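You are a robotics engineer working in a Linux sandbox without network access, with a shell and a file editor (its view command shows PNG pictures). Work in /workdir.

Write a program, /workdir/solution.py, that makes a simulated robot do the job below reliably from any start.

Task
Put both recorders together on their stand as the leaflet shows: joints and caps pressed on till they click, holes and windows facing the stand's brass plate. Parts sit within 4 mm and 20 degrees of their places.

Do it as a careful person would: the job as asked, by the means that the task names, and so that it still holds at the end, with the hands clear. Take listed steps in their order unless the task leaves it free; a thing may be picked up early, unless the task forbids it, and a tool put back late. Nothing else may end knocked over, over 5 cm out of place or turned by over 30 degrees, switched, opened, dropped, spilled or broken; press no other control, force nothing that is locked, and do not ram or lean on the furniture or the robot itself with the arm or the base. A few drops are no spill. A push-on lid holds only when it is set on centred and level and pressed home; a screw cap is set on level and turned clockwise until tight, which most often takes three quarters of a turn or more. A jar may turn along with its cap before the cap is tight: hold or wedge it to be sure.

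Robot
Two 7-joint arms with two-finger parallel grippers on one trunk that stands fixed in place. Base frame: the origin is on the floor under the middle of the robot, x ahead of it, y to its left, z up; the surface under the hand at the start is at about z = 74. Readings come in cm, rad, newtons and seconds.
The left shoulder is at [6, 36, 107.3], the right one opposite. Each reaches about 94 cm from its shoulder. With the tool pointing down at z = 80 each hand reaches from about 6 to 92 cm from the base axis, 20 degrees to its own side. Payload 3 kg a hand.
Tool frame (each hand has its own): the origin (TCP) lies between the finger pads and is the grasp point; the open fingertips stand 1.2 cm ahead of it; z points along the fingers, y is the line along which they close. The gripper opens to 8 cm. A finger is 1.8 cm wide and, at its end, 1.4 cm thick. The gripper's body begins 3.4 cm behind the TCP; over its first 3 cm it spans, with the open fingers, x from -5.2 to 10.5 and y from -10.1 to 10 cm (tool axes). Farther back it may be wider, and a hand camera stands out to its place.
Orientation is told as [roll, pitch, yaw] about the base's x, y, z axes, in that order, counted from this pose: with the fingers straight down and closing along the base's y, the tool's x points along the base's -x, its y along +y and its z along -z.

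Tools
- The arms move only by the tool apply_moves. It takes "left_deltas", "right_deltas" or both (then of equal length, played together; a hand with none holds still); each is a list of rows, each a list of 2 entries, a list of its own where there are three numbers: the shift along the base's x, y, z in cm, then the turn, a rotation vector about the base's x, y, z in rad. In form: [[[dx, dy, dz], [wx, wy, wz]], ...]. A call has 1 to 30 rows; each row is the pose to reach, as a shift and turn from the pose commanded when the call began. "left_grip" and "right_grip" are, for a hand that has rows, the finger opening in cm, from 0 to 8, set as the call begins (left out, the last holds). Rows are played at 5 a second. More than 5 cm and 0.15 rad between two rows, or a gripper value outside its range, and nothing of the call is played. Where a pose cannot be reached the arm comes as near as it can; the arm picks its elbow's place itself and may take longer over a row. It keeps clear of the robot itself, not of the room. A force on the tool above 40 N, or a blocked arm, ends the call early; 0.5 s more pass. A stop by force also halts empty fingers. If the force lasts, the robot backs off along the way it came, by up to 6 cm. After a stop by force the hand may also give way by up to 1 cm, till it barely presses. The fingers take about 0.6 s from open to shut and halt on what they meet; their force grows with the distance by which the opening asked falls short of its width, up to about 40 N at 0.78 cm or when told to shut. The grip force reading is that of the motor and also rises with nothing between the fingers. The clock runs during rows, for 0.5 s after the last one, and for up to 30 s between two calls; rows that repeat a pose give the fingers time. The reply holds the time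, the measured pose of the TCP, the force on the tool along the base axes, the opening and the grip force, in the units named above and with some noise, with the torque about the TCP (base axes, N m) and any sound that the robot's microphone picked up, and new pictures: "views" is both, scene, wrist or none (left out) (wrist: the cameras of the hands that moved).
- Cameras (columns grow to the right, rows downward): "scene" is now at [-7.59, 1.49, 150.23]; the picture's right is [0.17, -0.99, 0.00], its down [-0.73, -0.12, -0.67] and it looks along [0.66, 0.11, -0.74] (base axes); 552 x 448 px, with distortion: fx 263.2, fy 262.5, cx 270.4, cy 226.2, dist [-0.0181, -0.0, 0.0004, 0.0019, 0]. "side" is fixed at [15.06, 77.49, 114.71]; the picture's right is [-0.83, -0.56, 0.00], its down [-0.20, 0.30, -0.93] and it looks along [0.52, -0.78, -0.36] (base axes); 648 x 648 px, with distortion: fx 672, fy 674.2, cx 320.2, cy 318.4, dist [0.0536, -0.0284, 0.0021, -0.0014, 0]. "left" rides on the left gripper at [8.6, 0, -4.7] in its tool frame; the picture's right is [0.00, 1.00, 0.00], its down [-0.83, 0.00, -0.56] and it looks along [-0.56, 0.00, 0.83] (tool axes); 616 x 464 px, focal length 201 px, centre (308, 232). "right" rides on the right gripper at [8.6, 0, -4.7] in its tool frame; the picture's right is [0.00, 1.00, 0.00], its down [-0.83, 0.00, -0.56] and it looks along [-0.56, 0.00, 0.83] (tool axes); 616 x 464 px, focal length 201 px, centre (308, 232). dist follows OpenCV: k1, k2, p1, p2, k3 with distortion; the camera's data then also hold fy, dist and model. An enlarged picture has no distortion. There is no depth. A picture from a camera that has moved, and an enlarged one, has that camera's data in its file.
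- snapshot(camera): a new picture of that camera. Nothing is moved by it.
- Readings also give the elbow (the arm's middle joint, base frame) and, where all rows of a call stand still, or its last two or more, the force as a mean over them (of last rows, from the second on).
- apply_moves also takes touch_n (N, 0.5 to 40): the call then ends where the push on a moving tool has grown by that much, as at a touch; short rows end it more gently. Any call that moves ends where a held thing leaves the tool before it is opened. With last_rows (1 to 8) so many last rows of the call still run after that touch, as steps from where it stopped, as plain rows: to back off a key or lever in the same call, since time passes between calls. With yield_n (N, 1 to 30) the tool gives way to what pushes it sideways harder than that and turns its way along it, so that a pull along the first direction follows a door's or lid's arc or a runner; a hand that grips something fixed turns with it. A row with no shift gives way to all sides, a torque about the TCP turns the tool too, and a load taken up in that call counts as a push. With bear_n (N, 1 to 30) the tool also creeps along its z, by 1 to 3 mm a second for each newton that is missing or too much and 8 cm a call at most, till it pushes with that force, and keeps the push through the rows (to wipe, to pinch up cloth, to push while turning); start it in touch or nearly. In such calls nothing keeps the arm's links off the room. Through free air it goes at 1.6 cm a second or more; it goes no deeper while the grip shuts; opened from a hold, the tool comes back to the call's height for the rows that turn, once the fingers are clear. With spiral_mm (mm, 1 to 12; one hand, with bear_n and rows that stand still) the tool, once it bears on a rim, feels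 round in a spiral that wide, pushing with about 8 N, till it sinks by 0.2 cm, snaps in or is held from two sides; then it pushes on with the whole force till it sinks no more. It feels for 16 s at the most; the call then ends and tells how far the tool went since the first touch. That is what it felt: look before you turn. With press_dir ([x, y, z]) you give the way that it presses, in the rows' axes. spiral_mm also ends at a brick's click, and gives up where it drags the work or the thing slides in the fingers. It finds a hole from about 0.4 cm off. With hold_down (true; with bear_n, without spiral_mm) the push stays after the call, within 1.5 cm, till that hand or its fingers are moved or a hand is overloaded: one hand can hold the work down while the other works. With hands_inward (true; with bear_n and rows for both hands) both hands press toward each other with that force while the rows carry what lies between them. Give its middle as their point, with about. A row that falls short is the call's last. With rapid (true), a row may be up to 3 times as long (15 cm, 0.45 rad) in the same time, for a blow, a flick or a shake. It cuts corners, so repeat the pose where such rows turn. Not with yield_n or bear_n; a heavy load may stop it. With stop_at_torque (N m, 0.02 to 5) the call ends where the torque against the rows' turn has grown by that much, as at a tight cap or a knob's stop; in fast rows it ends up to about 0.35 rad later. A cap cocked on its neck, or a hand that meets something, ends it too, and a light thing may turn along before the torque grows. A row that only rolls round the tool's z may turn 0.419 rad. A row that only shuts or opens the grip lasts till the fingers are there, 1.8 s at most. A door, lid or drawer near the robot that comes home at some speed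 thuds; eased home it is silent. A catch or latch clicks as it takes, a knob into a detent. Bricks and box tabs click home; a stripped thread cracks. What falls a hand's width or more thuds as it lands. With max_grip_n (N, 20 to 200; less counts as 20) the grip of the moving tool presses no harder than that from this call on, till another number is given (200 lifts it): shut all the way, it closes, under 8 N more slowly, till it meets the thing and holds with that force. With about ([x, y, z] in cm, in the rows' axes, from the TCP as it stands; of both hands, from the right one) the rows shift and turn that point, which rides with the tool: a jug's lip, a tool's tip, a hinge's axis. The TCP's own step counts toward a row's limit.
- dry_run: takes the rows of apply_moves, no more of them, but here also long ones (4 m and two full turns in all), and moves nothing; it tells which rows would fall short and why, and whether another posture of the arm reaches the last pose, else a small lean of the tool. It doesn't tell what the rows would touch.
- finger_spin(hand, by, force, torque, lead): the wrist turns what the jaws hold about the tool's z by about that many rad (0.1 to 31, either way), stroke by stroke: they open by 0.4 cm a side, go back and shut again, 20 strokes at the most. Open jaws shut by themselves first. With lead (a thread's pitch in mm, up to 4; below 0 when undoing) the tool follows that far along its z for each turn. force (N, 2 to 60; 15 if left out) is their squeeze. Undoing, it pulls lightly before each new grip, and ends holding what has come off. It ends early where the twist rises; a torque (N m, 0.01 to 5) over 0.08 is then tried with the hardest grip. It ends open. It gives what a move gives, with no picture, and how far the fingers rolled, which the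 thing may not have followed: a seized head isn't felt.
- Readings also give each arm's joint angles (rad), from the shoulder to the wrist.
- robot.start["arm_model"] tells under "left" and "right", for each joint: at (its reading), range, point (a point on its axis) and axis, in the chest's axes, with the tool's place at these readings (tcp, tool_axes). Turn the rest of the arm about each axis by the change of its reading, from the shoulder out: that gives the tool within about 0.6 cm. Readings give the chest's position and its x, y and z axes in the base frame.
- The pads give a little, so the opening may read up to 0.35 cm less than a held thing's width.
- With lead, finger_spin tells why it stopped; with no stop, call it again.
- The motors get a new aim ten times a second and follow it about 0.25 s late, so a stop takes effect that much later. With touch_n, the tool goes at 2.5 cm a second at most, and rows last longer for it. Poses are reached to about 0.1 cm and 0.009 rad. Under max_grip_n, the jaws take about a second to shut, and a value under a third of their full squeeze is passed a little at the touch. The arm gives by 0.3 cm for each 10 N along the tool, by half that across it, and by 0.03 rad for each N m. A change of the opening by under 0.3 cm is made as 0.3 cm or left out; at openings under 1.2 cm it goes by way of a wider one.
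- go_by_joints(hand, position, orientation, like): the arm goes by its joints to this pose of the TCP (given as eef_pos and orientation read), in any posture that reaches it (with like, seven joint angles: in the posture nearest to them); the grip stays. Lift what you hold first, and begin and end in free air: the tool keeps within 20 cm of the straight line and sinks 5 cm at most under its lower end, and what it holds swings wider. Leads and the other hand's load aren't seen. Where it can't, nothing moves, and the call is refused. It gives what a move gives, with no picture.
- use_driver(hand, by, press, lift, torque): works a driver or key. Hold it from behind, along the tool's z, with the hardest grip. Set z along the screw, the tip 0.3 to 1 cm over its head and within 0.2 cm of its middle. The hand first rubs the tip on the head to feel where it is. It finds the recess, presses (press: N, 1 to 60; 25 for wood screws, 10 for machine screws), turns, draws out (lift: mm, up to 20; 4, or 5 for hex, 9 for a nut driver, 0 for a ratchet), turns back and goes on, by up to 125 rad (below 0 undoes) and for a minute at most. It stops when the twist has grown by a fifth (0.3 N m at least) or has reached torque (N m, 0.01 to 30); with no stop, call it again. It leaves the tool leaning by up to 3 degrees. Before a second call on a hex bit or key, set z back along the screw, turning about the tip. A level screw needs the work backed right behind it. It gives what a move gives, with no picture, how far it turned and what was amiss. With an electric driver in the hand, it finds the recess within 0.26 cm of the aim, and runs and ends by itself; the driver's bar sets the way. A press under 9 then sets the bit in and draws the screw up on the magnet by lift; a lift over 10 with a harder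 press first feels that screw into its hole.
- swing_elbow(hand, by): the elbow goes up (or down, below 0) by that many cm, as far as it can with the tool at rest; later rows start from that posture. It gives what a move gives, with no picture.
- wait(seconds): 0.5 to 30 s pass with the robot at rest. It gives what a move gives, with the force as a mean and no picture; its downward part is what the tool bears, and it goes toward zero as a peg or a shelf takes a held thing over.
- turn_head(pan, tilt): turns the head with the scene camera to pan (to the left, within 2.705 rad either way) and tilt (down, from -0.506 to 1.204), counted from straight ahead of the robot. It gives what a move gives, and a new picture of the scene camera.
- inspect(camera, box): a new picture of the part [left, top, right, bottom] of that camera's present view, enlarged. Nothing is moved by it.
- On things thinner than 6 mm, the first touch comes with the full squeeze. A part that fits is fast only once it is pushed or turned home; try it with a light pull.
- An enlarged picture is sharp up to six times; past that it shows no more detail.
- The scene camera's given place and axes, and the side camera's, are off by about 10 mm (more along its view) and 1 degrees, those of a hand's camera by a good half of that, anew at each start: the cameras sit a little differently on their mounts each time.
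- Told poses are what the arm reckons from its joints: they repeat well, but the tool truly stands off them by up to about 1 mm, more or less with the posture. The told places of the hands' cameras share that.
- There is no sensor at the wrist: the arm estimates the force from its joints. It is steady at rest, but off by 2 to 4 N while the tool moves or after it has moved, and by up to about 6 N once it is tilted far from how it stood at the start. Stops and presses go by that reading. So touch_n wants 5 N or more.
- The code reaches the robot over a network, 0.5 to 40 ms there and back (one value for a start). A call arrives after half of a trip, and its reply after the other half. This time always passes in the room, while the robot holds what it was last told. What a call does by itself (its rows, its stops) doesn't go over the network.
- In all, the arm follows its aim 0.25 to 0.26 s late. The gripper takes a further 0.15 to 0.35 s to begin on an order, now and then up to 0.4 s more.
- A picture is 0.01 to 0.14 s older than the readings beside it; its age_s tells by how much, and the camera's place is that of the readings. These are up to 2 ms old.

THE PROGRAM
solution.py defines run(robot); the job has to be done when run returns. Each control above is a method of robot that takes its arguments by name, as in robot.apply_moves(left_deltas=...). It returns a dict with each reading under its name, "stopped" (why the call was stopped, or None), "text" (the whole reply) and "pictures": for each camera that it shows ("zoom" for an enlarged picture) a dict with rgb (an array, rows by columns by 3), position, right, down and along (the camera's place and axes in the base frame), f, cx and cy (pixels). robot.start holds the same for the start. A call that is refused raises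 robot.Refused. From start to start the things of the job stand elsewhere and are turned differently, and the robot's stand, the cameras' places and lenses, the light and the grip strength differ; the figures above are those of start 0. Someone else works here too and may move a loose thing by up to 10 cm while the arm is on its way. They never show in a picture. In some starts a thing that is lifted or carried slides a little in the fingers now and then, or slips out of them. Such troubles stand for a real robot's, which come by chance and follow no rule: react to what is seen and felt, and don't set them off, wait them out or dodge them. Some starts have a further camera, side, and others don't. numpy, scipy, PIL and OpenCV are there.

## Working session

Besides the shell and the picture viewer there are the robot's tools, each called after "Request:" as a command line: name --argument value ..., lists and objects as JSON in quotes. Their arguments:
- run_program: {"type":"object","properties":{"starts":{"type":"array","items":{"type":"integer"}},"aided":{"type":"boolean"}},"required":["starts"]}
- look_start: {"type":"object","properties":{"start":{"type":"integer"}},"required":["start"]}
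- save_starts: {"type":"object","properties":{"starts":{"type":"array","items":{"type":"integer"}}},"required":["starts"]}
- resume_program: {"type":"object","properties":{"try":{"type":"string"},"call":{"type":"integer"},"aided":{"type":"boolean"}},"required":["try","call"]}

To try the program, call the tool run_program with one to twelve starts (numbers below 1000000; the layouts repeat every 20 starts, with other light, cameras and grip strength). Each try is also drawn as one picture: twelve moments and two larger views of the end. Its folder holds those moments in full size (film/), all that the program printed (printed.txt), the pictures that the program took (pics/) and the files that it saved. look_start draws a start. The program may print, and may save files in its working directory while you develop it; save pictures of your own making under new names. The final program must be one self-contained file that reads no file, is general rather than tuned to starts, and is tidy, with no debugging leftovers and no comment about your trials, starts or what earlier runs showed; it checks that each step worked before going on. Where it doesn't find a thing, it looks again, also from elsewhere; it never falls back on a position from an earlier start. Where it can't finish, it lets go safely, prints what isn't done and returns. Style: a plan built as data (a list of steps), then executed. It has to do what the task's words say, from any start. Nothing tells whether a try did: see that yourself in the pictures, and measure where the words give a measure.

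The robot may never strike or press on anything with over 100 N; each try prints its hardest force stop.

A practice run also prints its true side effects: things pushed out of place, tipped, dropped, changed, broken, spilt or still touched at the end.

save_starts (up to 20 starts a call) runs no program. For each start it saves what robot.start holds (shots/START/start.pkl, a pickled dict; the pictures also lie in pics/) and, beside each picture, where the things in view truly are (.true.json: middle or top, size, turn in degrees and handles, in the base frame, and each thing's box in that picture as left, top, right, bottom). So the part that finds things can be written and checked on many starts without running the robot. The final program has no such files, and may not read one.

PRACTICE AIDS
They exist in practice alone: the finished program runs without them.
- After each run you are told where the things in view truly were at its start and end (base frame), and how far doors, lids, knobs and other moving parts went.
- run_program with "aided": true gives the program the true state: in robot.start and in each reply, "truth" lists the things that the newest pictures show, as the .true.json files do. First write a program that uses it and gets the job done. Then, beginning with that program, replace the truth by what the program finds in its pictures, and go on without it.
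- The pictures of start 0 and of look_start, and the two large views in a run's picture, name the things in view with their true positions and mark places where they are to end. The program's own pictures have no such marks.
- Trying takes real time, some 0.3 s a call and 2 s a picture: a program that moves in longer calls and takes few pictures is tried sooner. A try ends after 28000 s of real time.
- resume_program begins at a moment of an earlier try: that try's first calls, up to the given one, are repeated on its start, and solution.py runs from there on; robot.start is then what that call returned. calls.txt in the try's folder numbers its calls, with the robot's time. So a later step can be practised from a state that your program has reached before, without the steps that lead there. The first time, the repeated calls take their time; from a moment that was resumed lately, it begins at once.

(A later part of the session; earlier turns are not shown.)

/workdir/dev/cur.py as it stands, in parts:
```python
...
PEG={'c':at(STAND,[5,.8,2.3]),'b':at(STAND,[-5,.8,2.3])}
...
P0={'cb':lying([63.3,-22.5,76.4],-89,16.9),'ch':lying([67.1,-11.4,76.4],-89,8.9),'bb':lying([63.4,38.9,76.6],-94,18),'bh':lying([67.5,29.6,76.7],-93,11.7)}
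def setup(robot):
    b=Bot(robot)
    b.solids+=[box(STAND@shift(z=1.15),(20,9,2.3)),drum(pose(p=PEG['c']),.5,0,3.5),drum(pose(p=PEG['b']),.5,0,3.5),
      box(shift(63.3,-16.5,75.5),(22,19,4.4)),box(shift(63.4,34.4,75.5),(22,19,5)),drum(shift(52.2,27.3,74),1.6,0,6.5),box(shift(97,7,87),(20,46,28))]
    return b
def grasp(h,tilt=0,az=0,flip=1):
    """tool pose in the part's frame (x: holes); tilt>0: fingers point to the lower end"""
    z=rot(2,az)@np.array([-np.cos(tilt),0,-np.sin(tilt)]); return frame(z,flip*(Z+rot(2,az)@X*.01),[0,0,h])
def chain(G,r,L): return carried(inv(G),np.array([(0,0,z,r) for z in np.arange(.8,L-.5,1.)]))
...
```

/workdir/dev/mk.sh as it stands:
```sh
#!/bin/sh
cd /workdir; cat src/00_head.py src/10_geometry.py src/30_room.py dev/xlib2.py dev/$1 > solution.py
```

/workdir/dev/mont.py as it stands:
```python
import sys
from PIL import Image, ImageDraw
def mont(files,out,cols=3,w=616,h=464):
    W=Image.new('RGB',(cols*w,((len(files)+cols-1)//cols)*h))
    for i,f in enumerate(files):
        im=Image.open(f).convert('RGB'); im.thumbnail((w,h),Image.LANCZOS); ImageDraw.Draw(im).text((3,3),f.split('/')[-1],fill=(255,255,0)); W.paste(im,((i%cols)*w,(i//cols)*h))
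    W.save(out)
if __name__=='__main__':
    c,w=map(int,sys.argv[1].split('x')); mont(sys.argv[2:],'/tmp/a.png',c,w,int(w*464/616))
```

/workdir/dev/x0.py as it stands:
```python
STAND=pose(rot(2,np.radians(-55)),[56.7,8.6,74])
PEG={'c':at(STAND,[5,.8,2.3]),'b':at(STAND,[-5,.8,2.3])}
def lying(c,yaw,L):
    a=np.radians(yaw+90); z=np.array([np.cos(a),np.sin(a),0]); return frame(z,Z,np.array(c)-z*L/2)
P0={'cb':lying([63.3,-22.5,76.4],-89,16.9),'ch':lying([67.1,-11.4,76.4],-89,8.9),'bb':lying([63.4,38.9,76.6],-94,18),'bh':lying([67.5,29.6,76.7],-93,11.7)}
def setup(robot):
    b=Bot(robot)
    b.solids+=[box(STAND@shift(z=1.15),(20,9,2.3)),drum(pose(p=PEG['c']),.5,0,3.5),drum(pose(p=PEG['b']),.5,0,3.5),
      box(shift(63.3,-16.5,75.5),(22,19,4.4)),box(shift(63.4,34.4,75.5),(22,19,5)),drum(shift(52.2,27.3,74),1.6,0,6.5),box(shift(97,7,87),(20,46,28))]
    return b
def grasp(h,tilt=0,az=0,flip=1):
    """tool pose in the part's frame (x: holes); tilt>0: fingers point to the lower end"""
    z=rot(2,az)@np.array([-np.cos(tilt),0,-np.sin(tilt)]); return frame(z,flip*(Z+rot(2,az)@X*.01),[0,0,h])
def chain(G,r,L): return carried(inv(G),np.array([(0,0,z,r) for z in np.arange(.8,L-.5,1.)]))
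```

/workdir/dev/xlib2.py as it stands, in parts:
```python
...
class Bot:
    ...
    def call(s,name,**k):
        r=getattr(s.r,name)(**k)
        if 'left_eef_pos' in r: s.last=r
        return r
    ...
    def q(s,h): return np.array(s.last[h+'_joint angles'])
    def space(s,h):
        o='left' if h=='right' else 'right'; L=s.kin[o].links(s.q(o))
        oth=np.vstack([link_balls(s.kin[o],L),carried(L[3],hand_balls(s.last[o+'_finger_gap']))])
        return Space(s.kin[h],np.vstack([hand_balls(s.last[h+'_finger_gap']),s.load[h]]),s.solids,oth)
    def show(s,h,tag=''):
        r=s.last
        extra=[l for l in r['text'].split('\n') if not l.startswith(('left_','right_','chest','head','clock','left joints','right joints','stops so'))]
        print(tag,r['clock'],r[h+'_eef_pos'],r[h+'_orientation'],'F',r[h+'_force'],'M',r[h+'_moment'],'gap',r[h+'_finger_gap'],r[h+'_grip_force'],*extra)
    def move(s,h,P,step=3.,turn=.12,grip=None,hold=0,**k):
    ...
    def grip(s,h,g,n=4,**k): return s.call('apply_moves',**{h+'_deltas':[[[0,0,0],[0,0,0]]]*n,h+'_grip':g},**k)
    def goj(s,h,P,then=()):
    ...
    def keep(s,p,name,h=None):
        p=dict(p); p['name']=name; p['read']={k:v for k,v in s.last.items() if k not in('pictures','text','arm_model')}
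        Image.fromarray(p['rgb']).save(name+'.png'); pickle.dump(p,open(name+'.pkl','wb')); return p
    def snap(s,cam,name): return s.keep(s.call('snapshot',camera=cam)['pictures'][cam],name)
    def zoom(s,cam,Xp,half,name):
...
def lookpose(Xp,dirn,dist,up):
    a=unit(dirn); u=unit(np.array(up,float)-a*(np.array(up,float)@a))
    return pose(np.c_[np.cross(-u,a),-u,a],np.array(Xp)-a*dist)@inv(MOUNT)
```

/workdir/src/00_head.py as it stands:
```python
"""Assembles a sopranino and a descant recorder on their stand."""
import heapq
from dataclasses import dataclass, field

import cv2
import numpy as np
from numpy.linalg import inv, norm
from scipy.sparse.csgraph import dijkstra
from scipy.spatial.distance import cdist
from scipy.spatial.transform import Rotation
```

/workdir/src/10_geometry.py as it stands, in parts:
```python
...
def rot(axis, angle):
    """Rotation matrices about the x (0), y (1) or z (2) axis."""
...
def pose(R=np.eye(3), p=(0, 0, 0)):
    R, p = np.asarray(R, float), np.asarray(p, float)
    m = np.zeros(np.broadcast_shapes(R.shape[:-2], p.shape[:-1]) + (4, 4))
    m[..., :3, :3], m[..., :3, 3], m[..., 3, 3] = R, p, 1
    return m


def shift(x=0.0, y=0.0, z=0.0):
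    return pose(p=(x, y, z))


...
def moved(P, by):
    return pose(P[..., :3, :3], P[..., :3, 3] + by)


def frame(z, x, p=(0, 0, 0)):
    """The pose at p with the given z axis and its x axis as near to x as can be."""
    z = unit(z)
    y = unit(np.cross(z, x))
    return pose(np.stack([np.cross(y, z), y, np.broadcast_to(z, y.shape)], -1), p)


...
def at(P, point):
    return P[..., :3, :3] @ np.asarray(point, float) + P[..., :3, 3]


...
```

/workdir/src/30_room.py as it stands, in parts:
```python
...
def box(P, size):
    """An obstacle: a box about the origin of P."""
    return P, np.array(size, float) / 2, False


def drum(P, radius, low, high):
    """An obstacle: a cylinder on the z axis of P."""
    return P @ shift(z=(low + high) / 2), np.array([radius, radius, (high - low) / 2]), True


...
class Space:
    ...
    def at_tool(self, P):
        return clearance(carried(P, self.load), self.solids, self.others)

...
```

Request:
resume_program --try "runs/006_start0" --call 31

```text
start 0: the program ran to its end; ended at 54 s after 16 calls; force stops 0; side effects: rec small is still touched; picture: runs/007_start0/film.png
truly, at the start (base frame, cm): recorder stand middle [56.7, 8.6, 76.9], turned -55.0 degrees; cream body joint middle [63.3, -22.5, 76.4], turned -89.0 degrees; brown foot joint middle [52.2, 27.3, 77.5], turned -106.0 degrees; cream head joint middle [67.1, -11.4, 76.4], turned -89.0 degrees; cream mouthpiece cap middle [73.1, -7.1, 75.7], turned 98.0 degrees; brown body joint middle [63.4, 38.9, 76.6], turned -94.0 degrees; brown head joint middle [67.5, 29.6, 76.7], turned -93.0 degrees; brown mouthpiece cap middle [56.6, -7.2, 76.0], turned 46.0 degrees; sopranino parts board middle [63.3, -16.5, 75.2], turned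 -89.0 degrees; descant parts board middle [63.4, 34.4, 75.3], turned -94.0 degrees; recorder leaflet middle [92.3, 7.3, 87.3], turned -83.0 degrees
truly, at the end (base frame, cm): recorder stand middle [56.7, 8.6, 76.9], turned -55.0 degrees; cream body joint middle [60.2, 4.9, 85.1], turned -57.0 degrees; brown foot joint middle [52.2, 27.3, 77.5], turned -106.0 degrees; cream head joint middle [67.1, -11.4, 76.4], turned -89.0 degrees; cream mouthpiece cap middle [73.1, -7.1, 75.7], turned 98.0 degrees; brown body joint middle [63.4, 38.9, 76.6], turned -94.0 degrees; brown head joint middle [67.5, 29.6, 76.7], turned -93.0 degrees; brown mouthpiece cap middle [56.6, -7.2, 76.0], turned 46.0 degrees; descant parts board middle [63.4, 34.4, 75.3], turned -94.0 degrees; sopranino parts board middle [63.3, -16.5, 75.2], turned -89.0 degrees; recorder leaflet middle [92.3, 7.3, 87.3], turned -83.0 degrees
start 34.1 [60.26, 5.02, 88.33] [0.709, 1.566, -1.04] F [-3.1, -1.3, 0.2] M [0.44, -0.17, 0.45] gap 1.63 40.4
push 35.3 [60.26, 5.03, 88.33] [0.665, 1.566, -1.084] F [-3.3, -1.8, 2.7] M [0.41, -0.13, 0.45] gap 1.63 40.1
push 36.4 [60.28, 5.03, 88.33] [0.513, 1.566, -1.236] F [-3.7, -2.3, 5.3] M [0.38, -0.07, 0.47] gap 1.63 40.2
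push 37.5 [60.28, 5.04, 88.33] [0.534, 1.567, -1.215] F [-3.9, -3.6, 9.8] M [0.4, 0.12, 0.53] gap 1.63 40.1
push 38.7 [60.26, 5.04, 88.33] [0.944, 1.566, -0.805] F [-3.2, -3.9, 12.0] M [0.38, 0.07, 0.49] gap 1.63 40.1
push 39.8 [60.29, 5.02, 88.32] [1.688, 1.569, -0.061] F [-3.3, -2.9, 13.4] M [0.39, -0.01, 0.48] gap 1.63 40.3
push 41.5 [60.31, 5.09, 88.33] [2.065, 1.564, 0.318] F [-6.0, -5.7, 28.7] M [0.36, 0.13, 0.5] gap 1.66 40.1
rest 42.9 [60.31, 5.09, 88.33] [2.178, 1.562, 0.431] F [-6.3, -5.8, 28.8] M [0.38, 0.11, 0.47] gap 1.66 39.3
turn 44.8 [60.33, 5.1, 88.32] [2.442, 1.564, 0.435] F [-7.0, -4.7, 29.3] M [0.42, -0.06, 0.45] gap 1.66 40.2
turn 46.7 [60.36, 5.1, 88.29] [2.936, 1.56, 0.663] F [-4.7, -4.7, 30.7] M [0.4, 0.09, 0.57] gap 1.63 40.3
turn 48.6 [60.32, 5.06, 88.22] [2.683, 1.562, 0.146] F [-3.4, -4.3, 28.1] M [0.52, 0.1, 0.51] gap 1.63 39.7
open 50.8 [60.34, 5.07, 88.22] [2.655, 1.562, 0.119] F [-1.0, -0.8, 1.1] M [0.51, 0.09, 0.61] gap 4.03 0.1
shut 52.8 [60.34, 5.07, 88.22] [2.684, 1.562, 0.148] F [-1.0, -0.8, 1.2] M [0.51, 0.09, 0.61] gap 1.63 39.9
pull 53.9 [60.3, 5.04, 88.22] [2.77, 1.565, 0.23] F [0.1, -1.4, 5.8] M [0.44, -0.04, 0.57] gap 1.63 39.9 stopped in row 3 (right hand): the force on the tool changed by as much as was asked; the commanded pose now lies on the row's line, as far along as the tool got
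```

```bash
cd /workdir; cat runs/007_start0/calls.txt | tail -18; cat > dev/e4.py <<'E'
def run(robot):
    b=setup(robot); h='right'
    b.show(h,'start'); print(b.last.keys())
    for i in range(8):
        r=b.shift(h,[0,0,.15],step=.3,hold=2); b.show(h,'pull')
    print(r['text'])
    b.zoom('left',PEG['c']+2*Z,4,'down3')
E
cat dev/x0.py dev/e4.py > dev/cur.py; dev/mk.sh cur.py
```

```text
30 32.7 s inspect
31 34.1 s wait
32 35.3 s apply_moves
33 36.4 s apply_moves
34 37.5 s apply_moves
35 38.7 s apply_moves
36 39.8 s apply_moves
37 41.5 s apply_moves
38 41.5 s inspect
39 42.9 s wait
40 44.8 s apply_moves
41 46.7 s apply_moves
42 48.6 s apply_moves
43 50.8 s apply_moves
44 50.9 s inspect
45 52.8 s apply_moves
46 53.9 s apply_moves
47 53.9 s inspect
```

Request:
resume_program --try "runs/007_start0" --call 45

```text
start 0: the program ran to its end; ended at 62 s after 9 calls; force stops 0; side effects: rec small is still touched; picture: runs/008_start0/film.png
truly, at the start (base frame, cm): recorder stand middle [56.7, 8.6, 76.9], turned -55.0 degrees; cream body joint middle [63.3, -22.5, 76.4], turned -89.0 degrees; brown foot joint middle [52.2, 27.3, 77.5], turned -106.0 degrees; cream head joint middle [67.1, -11.4, 76.4], turned -89.0 degrees; cream mouthpiece cap middle [73.1, -7.1, 75.7], turned 98.0 degrees; brown body joint middle [63.4, 38.9, 76.6], turned -94.0 degrees; brown head joint middle [67.5, 29.6, 76.7], turned -93.0 degrees; brown mouthpiece cap middle [56.6, -7.2, 76.0], turned 46.0 degrees; sopranino parts board middle [63.3, -16.5, 75.2], turned -89.0 degrees; descant parts board middle [63.4, 34.4, 75.3], turned -94.0 degrees; recorder leaflet middle [92.3, 7.3, 87.3], turned -83.0 degrees
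truly, at the end (base frame, cm): recorder stand middle [56.7, 8.6, 76.9], turned -55.0 degrees; cream body joint middle [60.1, 4.9, 85.1], turned -56.0 degrees; brown foot joint middle [52.2, 27.3, 77.5], turned -106.0 degrees; cream head joint middle [67.1, -11.4, 76.4], turned -89.0 degrees; cream mouthpiece cap middle [73.1, -7.1, 75.7], turned 98.0 degrees; brown body joint middle [63.4, 38.9, 76.6], turned -94.0 degrees; brown head joint middle [67.5, 29.6, 76.7], turned -93.0 degrees; brown mouthpiece cap middle [56.6, -7.2, 76.0], turned 46.0 degrees; descant parts board middle [63.4, 34.4, 75.3], turned -94.0 degrees; sopranino parts board middle [63.3, -16.5, 75.2], turned -89.0 degrees; recorder leaflet middle [92.3, 7.3, 87.3], turned -83.0 degrees
start 52.8 [60.37, 5.08, 88.22] [2.684, 1.562, 0.149] F [-1.0, -0.8, 1.2] M [0.51, 0.09, 0.61] gap 1.63 40.4
dict_keys(['stopped', 'text', 'clock', 'left_eef_pos', 'left_orientation', 'left_force', 'left_mean force', 'left_moment', 'left_finger_gap', 'left_grip_force', 'left_joint angles', 'left_elbow', 'right_eef_pos', 'right_orientation', 'right_force', 'right_mean force', 'right_moment', 'right_finger_gap', 'right_grip_force', 'right_joint angles', 'right_elbow', "right joints allow a turn about the tool's z of", 'chest position', 'chest axes', 'head pan, tilt', 'pictures', 'arm_model'])
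pull 53.9 [60.39, 5.08, 88.22] [2.901, 1.56, 0.363] F [-0.2, -1.7, 25.8] M [0.37, 0.26, 0.67] gap 1.63 39.8
pull 55.1 [60.39, 5.08, 88.22] [2.916, 1.56, 0.379] F [0.3, -0.7, 20.1] M [0.4, 0.23, 0.62] gap 1.63 39.7
pull 56.2 [60.39, 5.07, 88.22] [2.929, 1.56, 0.391] F [0.7, -0.2, 17.4] M [0.41, 0.16, 0.63] gap 1.63 40.1
pull 57.3 [60.37, 5.06, 88.22] [2.971, 1.56, 0.433] F [0.8, 0.3, 12.3] M [0.54, 0.02, 0.58] gap 1.63 39.7
pull 58.4 [60.38, 5.07, 88.22] [2.953, 1.562, 0.417] F [0.0, 0.6, 9.8] M [0.54, 0.04, 0.6] gap 1.63 40.8
pull 59.6 [60.33, 5.03, 88.22] [2.913, 1.564, 0.375] F [0.6, -0.5, 6.4] M [0.63, -0.04, 0.49] gap 1.63 40.6
pull 60.7 [60.33, 5.03, 88.22] [2.943, 1.564, 0.406] F [1.7, 0.4, 4.1] M [0.63, -0.08, 0.49] gap 1.63 39.8
pull 61.8 [60.29, 4.98, 88.3] [2.571, 1.567, 0.035] F [1.4, -0.3, -0.2] M [0.55, -0.19, 0.4] gap 1.63 39.8
clock: 61.8
left_eef_pos: [54.8, 18.45, 86.64]
left_orientation: [0.007, 1.473, 1.96]
left_force: [-3.4, 2.8, 2.3]
left_mean force: [-3.44, 2.75, 2.28]
left_moment: [0.27, 0.15, 0.06]
left_finger_gap: 8.0
left_grip_force: 0.0
left_joint angles: [-0.302, 0.478, 0.298, 2.412, 1.854, 1.26, 0.22]
left_elbow: [27.29, 40.09, 131.7]
right_eef_pos: [60.29, 4.98, 88.3]
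right_orientation: [2.571, 1.567, 0.035]
right_force: [1.4, -0.3, -0.2]
right_mean force: [1.41, 0.12, 0.05]
right_moment: [0.55, -0.19, 0.4]
right_finger_gap: 1.63
right_grip_force: 39.8
right_joint angles: [-0.421, 1.105, 1.023, 2.119, 2.854, 1.066, -0.764]
right_elbow: [36.41, -41.89, 117.69]
right joints allow a turn about the tool's z of: [3.316, -2.793]
chest position: [-0.0, 0.0, 107.3]
chest axes: [[1.0, 0.0, -0.0001], [0.0, 1.0, 0.0], [0.0001, 0.0, 1.0]]
head pan, tilt: [0.168, 0.831]
```

```bash
cd /workdir; cat > dev/e5.py <<'E'
def run(robot):
    b=setup(robot); h='right'
    b.grip(h,4); P=b.pose(h); b.move(h,P@shift(z=-6)); b.show(h,'back')
    PEG['c'][2]=76.6
    b.solids[5]=box(shift(63.3,-16.5,74.5),(22,19,2))
    b.solids.append(drum(pose(p=PEG['c']),1.2,0,17))
    G=grasp(3.78); P=P0['ch']@G
    b.goj(h,moved(P,8*Z),then=[P]); b.show(h,'pre')
    b.move(h,moved(P,2*Z),grip=4); b.move(h,P,touch_n=8); b.show(h,'at'); print(P[:3,3])
    b.grip(h,0,n=5); b.show(h,'shut'); b.shift(h,[0,0,8]); b.show(h,'lift'); b.snap(h,'held')
    b.load[h]=chain(G,1.2,8.9)
    goal=pose(rot(2,np.radians(-145+45)),PEG['c']+15.7*Z)
    b.goj(h,moved(goal@G,4*Z),then=[goal@G]); b.move(h,moved(goal@G,2*Z)); b.show(h,'over'); print(b.q(h))
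    b.snap(h,'over')
    b.zoom('left',PEG['c']+17*Z,5,'over_lz'); b.zoom('scene',PEG['c']+17*Z,10,'over_s')
    for i in range(16):
        r=b.shift(h,[0,0,-.2],step=.3,hold=2); b.show(h,'down')
        if r[h+'_force'][2]>28: break
    b.zoom('left',PEG['c']+17*Z,5,'down'); b.zoom('scene',PEG['c']+17*Z,10,'down_s'); b.snap(h,'down_r')
E
cat dev/x0.py dev/e5.py > dev/cur.py; dev/mk.sh cur.py
```

```text
(no output)
```

Request:
resume_program --try "runs/008_start0" --call 53

```text
start 0: the program ran to its end; ended at 104 s after 38 calls; force stops 0; side effects: rec small head is still touched; picture: runs/009_start0/film.png
truly, at the start (base frame, cm): recorder stand middle [56.7, 8.6, 76.9], turned -55.0 degrees; cream body joint middle [63.3, -22.5, 76.4], turned -89.0 degrees; brown foot joint middle [52.2, 27.3, 77.5], turned -106.0 degrees; cream head joint middle [67.1, -11.4, 76.4], turned -89.0 degrees; cream mouthpiece cap middle [73.1, -7.1, 75.7], turned 98.0 degrees; brown body joint middle [63.4, 38.9, 76.6], turned -94.0 degrees; brown head joint middle [67.5, 29.6, 76.7], turned -93.0 degrees; brown mouthpiece cap middle [56.6, -7.2, 76.0], turned 46.0 degrees; sopranino parts board middle [63.3, -16.5, 75.2], turned -89.0 degrees; descant parts board middle [63.4, 34.4, 75.3], turned -94.0 degrees; recorder leaflet middle [92.3, 7.3, 87.3], turned -83.0 degrees
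truly, at the end (base frame, cm): recorder stand middle [56.7, 8.6, 76.9], turned -55.0 degrees; cream body joint middle [60.2, 5.0, 85.0], turned -56.0 degrees; brown foot joint middle [52.2, 27.3, 77.5], turned -106.0 degrees; cream head joint middle [60.2, 5.0, 96.7], turned -14.0 degrees; cream mouthpiece cap middle [73.1, -7.1, 75.7], turned 98.0 degrees; brown body joint middle [63.4, 38.9, 76.6], turned -94.0 degrees; brown head joint middle [67.5, 29.6, 76.7], turned -93.0 degrees; brown mouthpiece cap middle [56.6, -7.2, 76.0], turned 46.0 degrees; descant parts board middle [63.4, 34.4, 75.3], turned -94.0 degrees; sopranino parts board middle [63.3, -16.5, 75.2], turned -89.0 degrees; recorder leaflet middle [92.3, 7.3, 87.3], turned -83.0 degrees
7, 0.08, -0.12] gap 4.03 0.1
at 73.9 [66.44, -11.41, 76.4] [0.0, -0.004, -3.124] F [-0.3, -0.8, 1.5] M [0.1, 0.1, -0.06] gap 4.03 0.1
[ 66.43  -11.412  76.4  ]
shut 75.8 [66.44, -11.42, 76.39] [0.0, -0.004, -3.124] F [-0.3, -0.8, 1.4] M [0.08, 0.09, -0.08] gap 1.76 40.4
lift 77.0 [66.35, -11.43, 84.42] [0.002, -0.005, -3.124] F [0.5, 0.7, 0.2] M [-0.05, 0.2, -0.14] gap 1.76 39.9
over 85.3 [60.15, 5.0, 98.04] [2.365, 1.571, 0.613] F [-2.2, -0.3, -0.5] M [0.32, -0.15, 0.46] gap 1.76 39.4
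[-0.45   0.785  1.021  2.007  1.77   0.747  0.361]
down 87.1 [60.14, 4.97, 97.84] [1.703, 1.571, -0.047] F [-2.3, -0.1, 0.6] M [0.29, -0.11, 0.42] gap 1.76 40.0
down 88.2 [60.14, 4.98, 97.65] [1.702, 1.571, -0.049] F [-3.1, 0.2, 0.1] M [0.4, 0.01, 0.5] gap 1.76 40.1
down 89.4 [60.12, 4.97, 97.45] [1.691, 1.571, -0.059] F [-3.9, -0.3, -0.3] M [0.43, -0.03, 0.3] gap 1.76 39.7
down 90.5 [60.13, 4.97, 97.3] [1.722, 1.571, -0.028] F [-3.5, -0.1, -0.3] M [0.38, -0.15, 0.37] gap 1.76 40.3
down 91.6 [60.12, 4.99, 97.1] [1.689, 1.571, -0.061] F [-3.6, -0.3, -0.3] M [0.41, -0.03, 0.46] gap 1.76 40.6
down 92.7 [60.12, 4.97, 96.9] [1.723, 1.571, -0.028] F [-3.6, 0.1, 2.6] M [0.43, -0.06, 0.48] gap 1.76 40.0
down 93.9 [60.14, 4.97, 96.81] [1.847, 1.571, 0.098] F [-3.5, -0.2, 4.9] M [0.28, -0.07, 0.38] gap 1.76 40.2
down 95.0 [60.14, 4.99, 96.61] [1.824, 1.569, 0.073] F [-4.0, -0.6, 5.2] M [0.21, -0.17, 0.36] gap 1.76 40.2
down 96.1 [60.14, 5.02, 96.51] [1.953, 1.567, 0.202] F [-4.0, -1.1, 7.1] M [0.23, -0.03, 0.37] gap 1.76 40.2
down 97.2 [60.17, 5.0, 96.47] [2.137, 1.566, 0.387] F [-4.3, -1.8, 9.9] M [0.36, -0.02, 0.27] gap 1.76 39.9
down 98.4 [60.2, 5.05, 96.38] [2.15, 1.564, 0.4] F [-4.5, -2.1, 13.3] M [0.39, -0.03, 0.22] gap 1.76 39.4
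down 99.5 [60.19, 5.02, 96.3] [2.288, 1.562, 0.539] F [-4.7, -2.0, 17.1] M [0.4, 0.03, 0.14] gap 1.76 40.1
down 100.6 [60.22, 5.0, 96.0] [2.283, 1.566, 0.532] F [-3.7, -2.0, 13.8] M [0.31, -0.18, 0.33] gap 1.76 40.3 heard: snap
down 101.7 [60.21, 5.03, 95.95] [2.354, 1.565, 0.605] F [-4.6, -2.2, 18.6] M [0.24, 0.02, 0.25] gap 1.76 39.9
down 102.9 [60.23, 5.08, 95.95] [2.154, 1.566, 0.405] F [-5.3, -2.4, 24.0] M [0.18, 0.11, 0.13] gap 1.76 39.8
down 104.0 [60.21, 5.08, 95.94] [2.236, 1.562, 0.487] F [-4.8, -2.3, 28.3] M [0.23, 0.13, 0.26] gap 1.76 40.3
```

```bash
cd /workdir; cat > dev/e6.py <<'E'
def run(robot):
    b=setup(robot); h='right'
    b.shift(h,[0,0,1.0],step=.3,hold=2); b.show(h,'unload')
    for i in range(3):
        P=b.pose(h); P[:3,:3]=rot(2,np.radians(-14))@P[:3,:3]; b.move(h,P,turn=.06,hold=2,stop_at_torque=1.); b.show(h,'turn')
    b.zoom('scene',PEG['c']+14*Z,18,'down_s'); b.snap(h,'down_r')
    b.shift(h,[0,0,1.0],step=.3,hold=2); b.show(h,'lift')
E
cat dev/x0.py dev/e6.py > dev/cur.py; dev/mk.sh cur.py; tail -4 runs/009_start0/calls.txt
```

```text
88 104.0 s apply_moves
89 104.0 s inspect
90 104.2 s inspect
91 104.4 s snapshot
```

Request:
resume_program --try "runs/009_start0" --call 88

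```text
start 0: the program ran to its end; ended at 114 s after 8 calls; force stops 0; side effects: rec small head is still touched; picture: runs/010_start0/film.png
truly, at the start (base frame, cm): recorder stand middle [56.7, 8.6, 76.9], turned -55.0 degrees; cream body joint middle [63.3, -22.5, 76.4], turned -89.0 degrees; brown foot joint middle [52.2, 27.3, 77.5], turned -106.0 degrees; cream head joint middle [67.1, -11.4, 76.4], turned -89.0 degrees; cream mouthpiece cap middle [73.1, -7.1, 75.7], turned 98.0 degrees; brown body joint middle [63.4, 38.9, 76.6], turned -94.0 degrees; brown head joint middle [67.5, 29.6, 76.7], turned -93.0 degrees; brown mouthpiece cap middle [56.6, -7.2, 76.0], turned 46.0 degrees; sopranino parts board middle [63.3, -16.5, 75.2], turned -89.0 degrees; descant parts board middle [63.4, 34.4, 75.3], turned -94.0 degrees; recorder leaflet middle [92.3, 7.3, 87.3], turned -83.0 degrees
truly, at the end (base frame, cm): recorder stand middle [56.7, 8.6, 76.9], turned -55.0 degrees; cream body joint middle [60.2, 4.9, 85.7], turned -96.0 degrees; brown foot joint middle [52.2, 27.3, 77.5], turned -106.0 degrees; cream head joint middle [60.2, 4.9, 97.3], turned -62.0 degrees; cream mouthpiece cap middle [73.1, -7.1, 75.7], turned 98.0 degrees; brown body joint middle [63.4, 38.9, 76.6], turned -94.0 degrees; brown head joint middle [67.5, 29.6, 76.7], turned -93.0 degrees; brown mouthpiece cap middle [56.6, -7.2, 76.0], turned 46.0 degrees; descant parts board middle [63.4, 34.4, 75.3], turned -94.0 degrees; sopranino parts board middle [63.3, -16.5, 75.2], turned -89.0 degrees; recorder leaflet middle [92.3, 7.3, 87.3], turned -83.0 degrees
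unload 105.7 [60.23, 5.11, 96.29] [2.704, 1.56, 0.956] F [-4.9, -0.1, 9.5] M [0.49, 0.01, 0.07] gap 1.76 40.0
turn 107.7 [60.25, 5.1, 96.3] [2.444, 1.564, 0.454] F [-3.8, 0.2, 11.5] M [0.55, -0.15, 0.33] gap 1.76 40.2
turn 109.6 [60.24, 5.07, 96.3] [2.534, 1.564, 0.3] F [-1.7, -1.3, 9.6] M [0.64, -0.24, 0.45] gap 1.76 39.8
turn 111.5 [60.13, 5.0, 96.25] [2.571, 1.567, 0.089] F [-2.2, -0.5, 11.6] M [0.49, -0.08, 0.34] gap 1.76 39.9
lift 114.4 [60.19, 4.92, 96.84] [2.91, 1.56, 0.428] F [-0.3, -1.2, 0.7] M [0.48, 0.17, 0.57] gap 1.76 40.0
```

```bash
cd /workdir; cat > dev/e7.py <<'E'
def run(robot):
    b=setup(robot)
    for h in ('left','right'):
        for g in (8,5,2.5):
            b.grip(h,g); b.snap(h,f'f_{h}_{g}')
            b.keep(b.call('inspect',camera=h,box=[158,240,458,464])['pictures']['zoom'],f'fz_{h}_{g}')
    b.grip('right',8)
    P=frame([0,-1,0],Z,[55,5,100]); b.goj('left',P)
    b.goj('right',lookpose(at(P,[0,0,-6]),[1,0.1,-.1],26,Z)); b.snap('right','hand_side')
    b.goj('right',lookpose(at(P,[0,0,0]),[1,0.1,-.05],18,Z)); b.zoom('right',at(P,[0,0,-1]),4,'hand_side2')
    b.goj('right',lookpose(at(P,[0,0,-3]),[0,.05,-1],22,-Y)); b.snap('right','hand_top');  b.zoom('right',at(P,[0,0,-1]),5,'hand_top2')
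    b.zoom('side',at(P,[0,0,-10]),22,'hand_s')
E
cat dev/x0.py dev/e7.py > dev/cur.py; dev/mk.sh cur.py
```

```text
(no output)
```

Request:
run_program --starts '[0]'

```text
start 0: the program crashed; ended at 25 s after 27 calls; force stops 0; side effects: none; picture: runs/011_start0/film.png
truly, at the start (base frame, cm): recorder stand middle [56.7, 8.6, 76.9], turned -55.0 degrees; cream body joint middle [63.3, -22.5, 76.4], turned -89.0 degrees; brown foot joint middle [52.2, 27.3, 77.5], turned -106.0 degrees; cream head joint middle [67.1, -11.4, 76.4], turned -89.0 degrees; cream mouthpiece cap middle [73.1, -7.1, 75.7], turned 98.0 degrees; brown body joint middle [63.4, 38.9, 76.6], turned -94.0 degrees; brown head joint middle [67.5, 29.6, 76.7], turned -93.0 degrees; brown mouthpiece cap middle [56.6, -7.2, 76.0], turned 46.0 degrees; sopranino parts board middle [63.3, -16.5, 75.2], turned -89.0 degrees; descant parts board middle [63.4, 34.4, 75.3], turned -94.0 degrees; recorder leaflet middle [92.3, 7.3, 87.3], turned -83.0 degrees
truly, at the end (base frame, cm): recorder stand middle [56.7, 8.6, 76.9], turned -55.0 degrees; cream body joint middle [63.3, -22.5, 76.4], turned -89.0 degrees; brown foot joint middle [52.2, 27.3, 77.5], turned -106.0 degrees; cream head joint middle [67.1, -11.4, 76.4], turned -89.0 degrees; cream mouthpiece cap middle [73.1, -7.1, 75.7], turned 98.0 degrees; brown body joint middle [63.4, 38.9, 76.6], turned -94.0 degrees; brown head joint middle [67.5, 29.6, 76.7], turned -93.0 degrees; brown mouthpiece cap middle [56.6, -7.2, 76.0], turned 46.0 degrees; sopranino parts board middle [63.3, -16.5, 75.2], turned -89.0 degrees; descant parts board middle [63.4, 34.4, 75.3], turned -94.0 degrees; recorder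 leaflet middle [92.3, 7.3, 87.3], turned -83.0 degrees
goj [ 1.074  0.118  0.21   2.112 -1.564  1.576 -0.263] -> [ 0.948  0.124  0.342  2.11  -1.573  1.592 -0.265] None
Traceback (most recent call last):
  File "solution.py", line 423, in run
    b.goj('right',lookpose(at(P,[0,0,-3]),[0,.05,-1],22,-Y)); b.snap('right','hand_top');  b.zoom('right',at(P,[0,0,-1]),5,'hand_top2')
    ~~~~~^^^^^^^^^^^^^^^^^^^^^^^^^^^^^^^^^^^^^^^^^^^^^^^^^^^
  File "solution.py", line 372, in goj
    if not len(Q): raise RuntimeError('no posture')
                   ^^^^^^^^^^^^^^^^^^^^^^^^^^^^^^^^
RuntimeError: no posture
```

```bash
cd /workdir/runs/011_start0; python3 /workdir/dev/mont.py 3x616 fz_left_8.png fz_right_5.png fz_right_2.5.png hand_side.png hand_side2.png f_left_2.5.png
```

```text
(no output)
```

View /tmp/a.png

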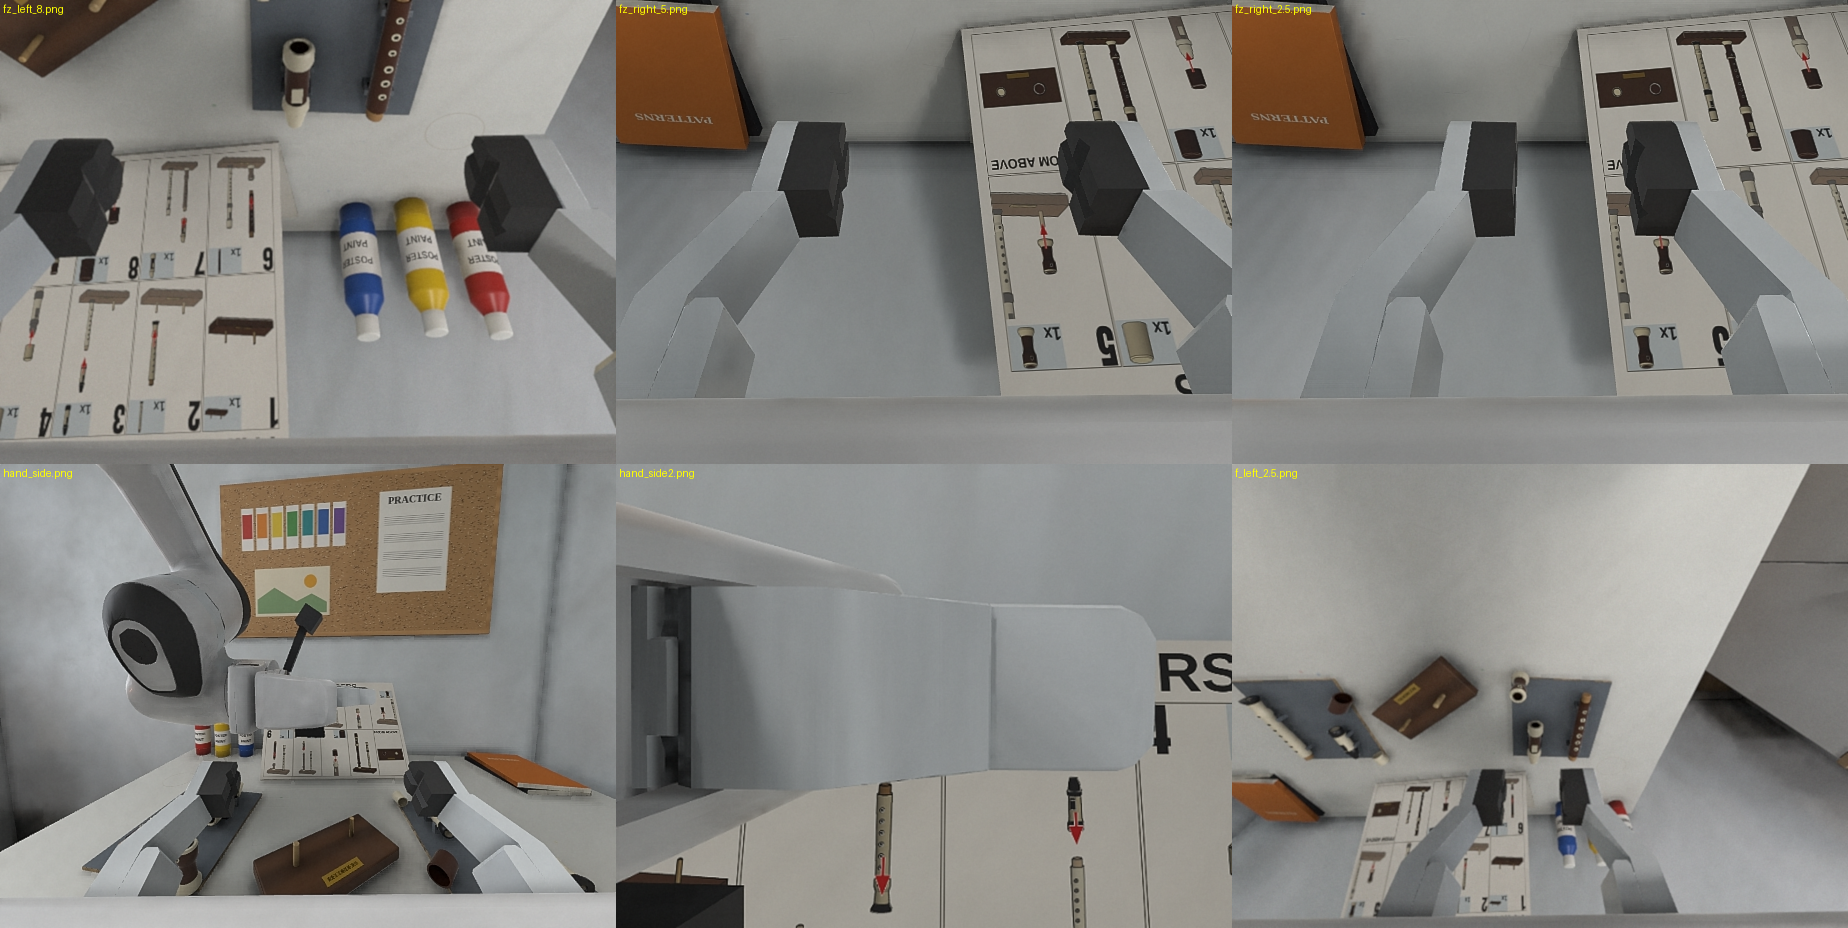

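```bash
cd /workdir; cat > dev/e8.py <<'E'
def run(robot):
    import warnings; warnings.simplefilter('ignore')
    b=Bot(robot); tr={t['name']:t for t in robot.start['truth']}
    pickle.dump(tr,open('truth.pkl','wb'))
    c=lambda n: np.array(tr[n]['centre'])
    mx=(c('descant parts board')[0]+c('sopranino parts board')[0])/2
    b.solids+=[box(shift(80,0,77),(200,200,6.5)),box(shift(mx+38,0,87),(36,200,28))]
    rng=np.random.default_rng(3)
    for h in ('left','right'):
        for g in (0,2.5,5,8):
            b.grip(h,g)
            b.keep(b.call('inspect',camera=h,box=[158,240,458,464])['pictures']['zoom'],f'fz_{h}_{g}')
    park={'left':frame(-Z,-X,[35,40,105]),'right':frame(-Z,-X,[35,-36,105])}
    jobs={'left':[('st','recorder stand',13,5),('bf','brown foot joint',5,5),('bh','brown head joint',8,2),('bb','brown body joint',11,2)],
          'right':[('st','recorder stand',13,5),('bc','brown mouthpiece cap',4,4),('cc','cream mouthpiece cap',4,4),('ch','cream head joint',6.5,2),('cb','cream body joint',11,2)]}
    for h in jobs:
        o='left' if h=='right' else 'right'
        b.goj(o,park[o])
        for k,n,half,cnt in jobs[h]:
            i=0
            for t in range(300):
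                az,el=rng.uniform(-np.pi,np.pi),rng.uniform(.5,1.3)
                d=-np.array([np.cos(az)*np.cos(el),np.sin(az)*np.cos(el),np.sin(el)])
                P=lookpose(c(n),d,24 if half>7 else 19,rng.normal(size=3)+Z*.7)
                if b.space(h).at_tool(P)<2: continue
                try: b.goj(h,P)
                except Exception as e: continue
                b.call('wait',seconds=.5); b.zoom(h,c(n),half,f'{k}_{h}_{i}'); i+=1
                if i==cnt: break
E
dev/mk.sh e8.py
```

```text
(no output)
```

Request:
run_program --starts '[0,3]' --aided true

```text
start 0: the program ran to its end; ended at 199 s after 152 calls; force stops 0; side effects: none; picture: runs/012_start0/film.png
truly, at the start (base frame, cm): recorder stand middle [56.7, 8.6, 76.9], turned -55.0 degrees; cream body joint middle [63.3, -22.5, 76.4], turned -89.0 degrees; brown foot joint middle [52.2, 27.3, 77.5], turned -106.0 degrees; cream head joint middle [67.1, -11.4, 76.4], turned -89.0 degrees; cream mouthpiece cap middle [73.1, -7.1, 75.7], turned 98.0 degrees; brown body joint middle [63.4, 38.9, 76.6], turned -94.0 degrees; brown head joint middle [67.5, 29.6, 76.7], turned -93.0 degrees; brown mouthpiece cap middle [56.6, -7.2, 76.0], turned 46.0 degrees; sopranino parts board middle [63.3, -16.5, 75.2], turned -89.0 degrees; descant parts board middle [63.4, 34.4, 75.3], turned -94.0 degrees; recorder leaflet middle [92.3, 7.3, 87.3], turned -83.0 degrees
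truly, at the end (base frame, cm): recorder stand middle [56.7, 8.6, 76.9], turned -55.0 degrees; cream body joint middle [63.3, -22.5, 76.4], turned -89.0 degrees; brown foot joint middle [52.2, 27.3, 77.5], turned -106.0 degrees; cream head joint middle [67.1, -11.4, 76.4], turned -89.0 degrees; cream mouthpiece cap middle [73.1, -7.1, 75.7], turned 98.0 degrees; brown body joint middle [63.4, 38.9, 76.6], turned -94.0 degrees; brown head joint middle [67.5, 29.6, 76.7], turned -93.0 degrees; brown mouthpiece cap middle [56.6, -7.2, 76.0], turned 46.0 degrees; sopranino parts board middle [63.3, -16.5, 75.2], turned -89.0 degrees; orange jotter middle [91.5, -46.5, 75.8], turned -95.0 degrees; black jotter middle [91.5, -46.5, 74.6], turned -87.0 degrees; descant parts board middle [63.4, 34.4, 75.3], turned -94.0 degrees; closet door middle [32.7, -61.6, 105.6], slid to 88.0 (shut 0.0, open 88.0)
truly, parts that move: closet door slides from 0 (shut) to 880 (open) mm: 880 at the start, 880 to 880 on the way, 880 at the end
goj [ 1.665 -0.007 -1.341  2.057 -0.458  1.192 -2.27 ] -> [ 1.508 -0.01  -1.183  2.059 -0.457  1.187 -2.271] None
goj [ 2.293 -0.092 -2.153  2.581 -0.097  0.499 -0.236] -> [ 2.145 -0.124 -2.012  2.574 -0.164  0.511 -0.183] None

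start 3: the program ran to its end; ended at 182 s after 142 calls; force stops 0; side effects: none; picture: runs/012_start3/film.png
truly, at the start (base frame, cm): recorder stand middle [59.4, 8.4, 76.9], turned 0.0 degrees; cream body joint middle [61.1, -28.1, 76.4], turned -78.0 degrees; brown foot joint middle [66.2, 16.9, 75.4], turned -15.0 degrees; cream head joint middle [62.8, -16.5, 76.4], turned -78.0 degrees; cream mouthpiece cap middle [70.0, -20.8, 75.7], turned 159.0 degrees; brown body joint middle [59.8, 36.4, 76.6], turned -102.0 degrees; brown head joint middle [62.5, 26.6, 76.7], turned -102.0 degrees; brown mouthpiece cap middle [52.8, -16.6, 76.0], turned -120.0 degrees; sopranino parts board middle [59.9, -22.2, 75.2], turned -78.0 degrees; descant parts board middle [59.2, 31.9, 75.3], turned -102.0 degrees; recorder leaflet middle [87.0, 2.3, 87.3], turned -87.0 degrees; orange jotter middle [86.5, -51.5, 75.8], turned -95.0 degrees; black jotter middle [86.5, -51.5, 74.6], turned -87.0 degrees
truly, at the end (base frame, cm): recorder stand middle [59.4, 8.4, 76.9], turned 0.0 degrees; cream body joint middle [61.1, -28.1, 76.4], turned -78.0 degrees; brown foot joint middle [66.2, 16.9, 75.4], turned -15.0 degrees; cream head joint middle [62.8, -16.5, 76.4], turned -78.0 degrees; cream mouthpiece cap middle [70.0, -20.8, 75.7], turned 159.0 degrees; brown body joint middle [59.8, 36.4, 76.6], turned -102.0 degrees; brown head joint middle [62.5, 26.6, 76.7], turned -102.0 degrees; brown mouthpiece cap middle [52.8, -16.6, 76.0], turned -120.0 degrees; sopranino parts board middle [59.9, -22.2, 75.2], turned -78.0 degrees; descant parts board middle [59.2, 31.9, 75.3], turned -102.0 degrees; orange jotter middle [86.5, -51.5, 75.8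], turned -95.0 degrees; black jotter middle [86.5, -51.5, 74.6], turned -87.0 degrees
truly, parts that move: closet door slides from 0 (shut) to 880 (open) mm: 880 at the start, 880 to 880 on the way, 880 at the end
goj [-1.094 -0.04   1.241  2.452  0.535  0.478 -1.428] -> [-0.997 -0.028  1.141  2.45   0.511  0.476 -1.41 ] None
```

```bash
cd /workdir/runs; ls | tail -2; python3 /workdir/dev/mont.py 6x310 01[23]_start*/bf_*.png 01[23]_start*/bc_*.png 01[23]_start*/cc_*.png 01[23]_start*/[bc]h_*.png
```

```text
012_start0
012_start3
```

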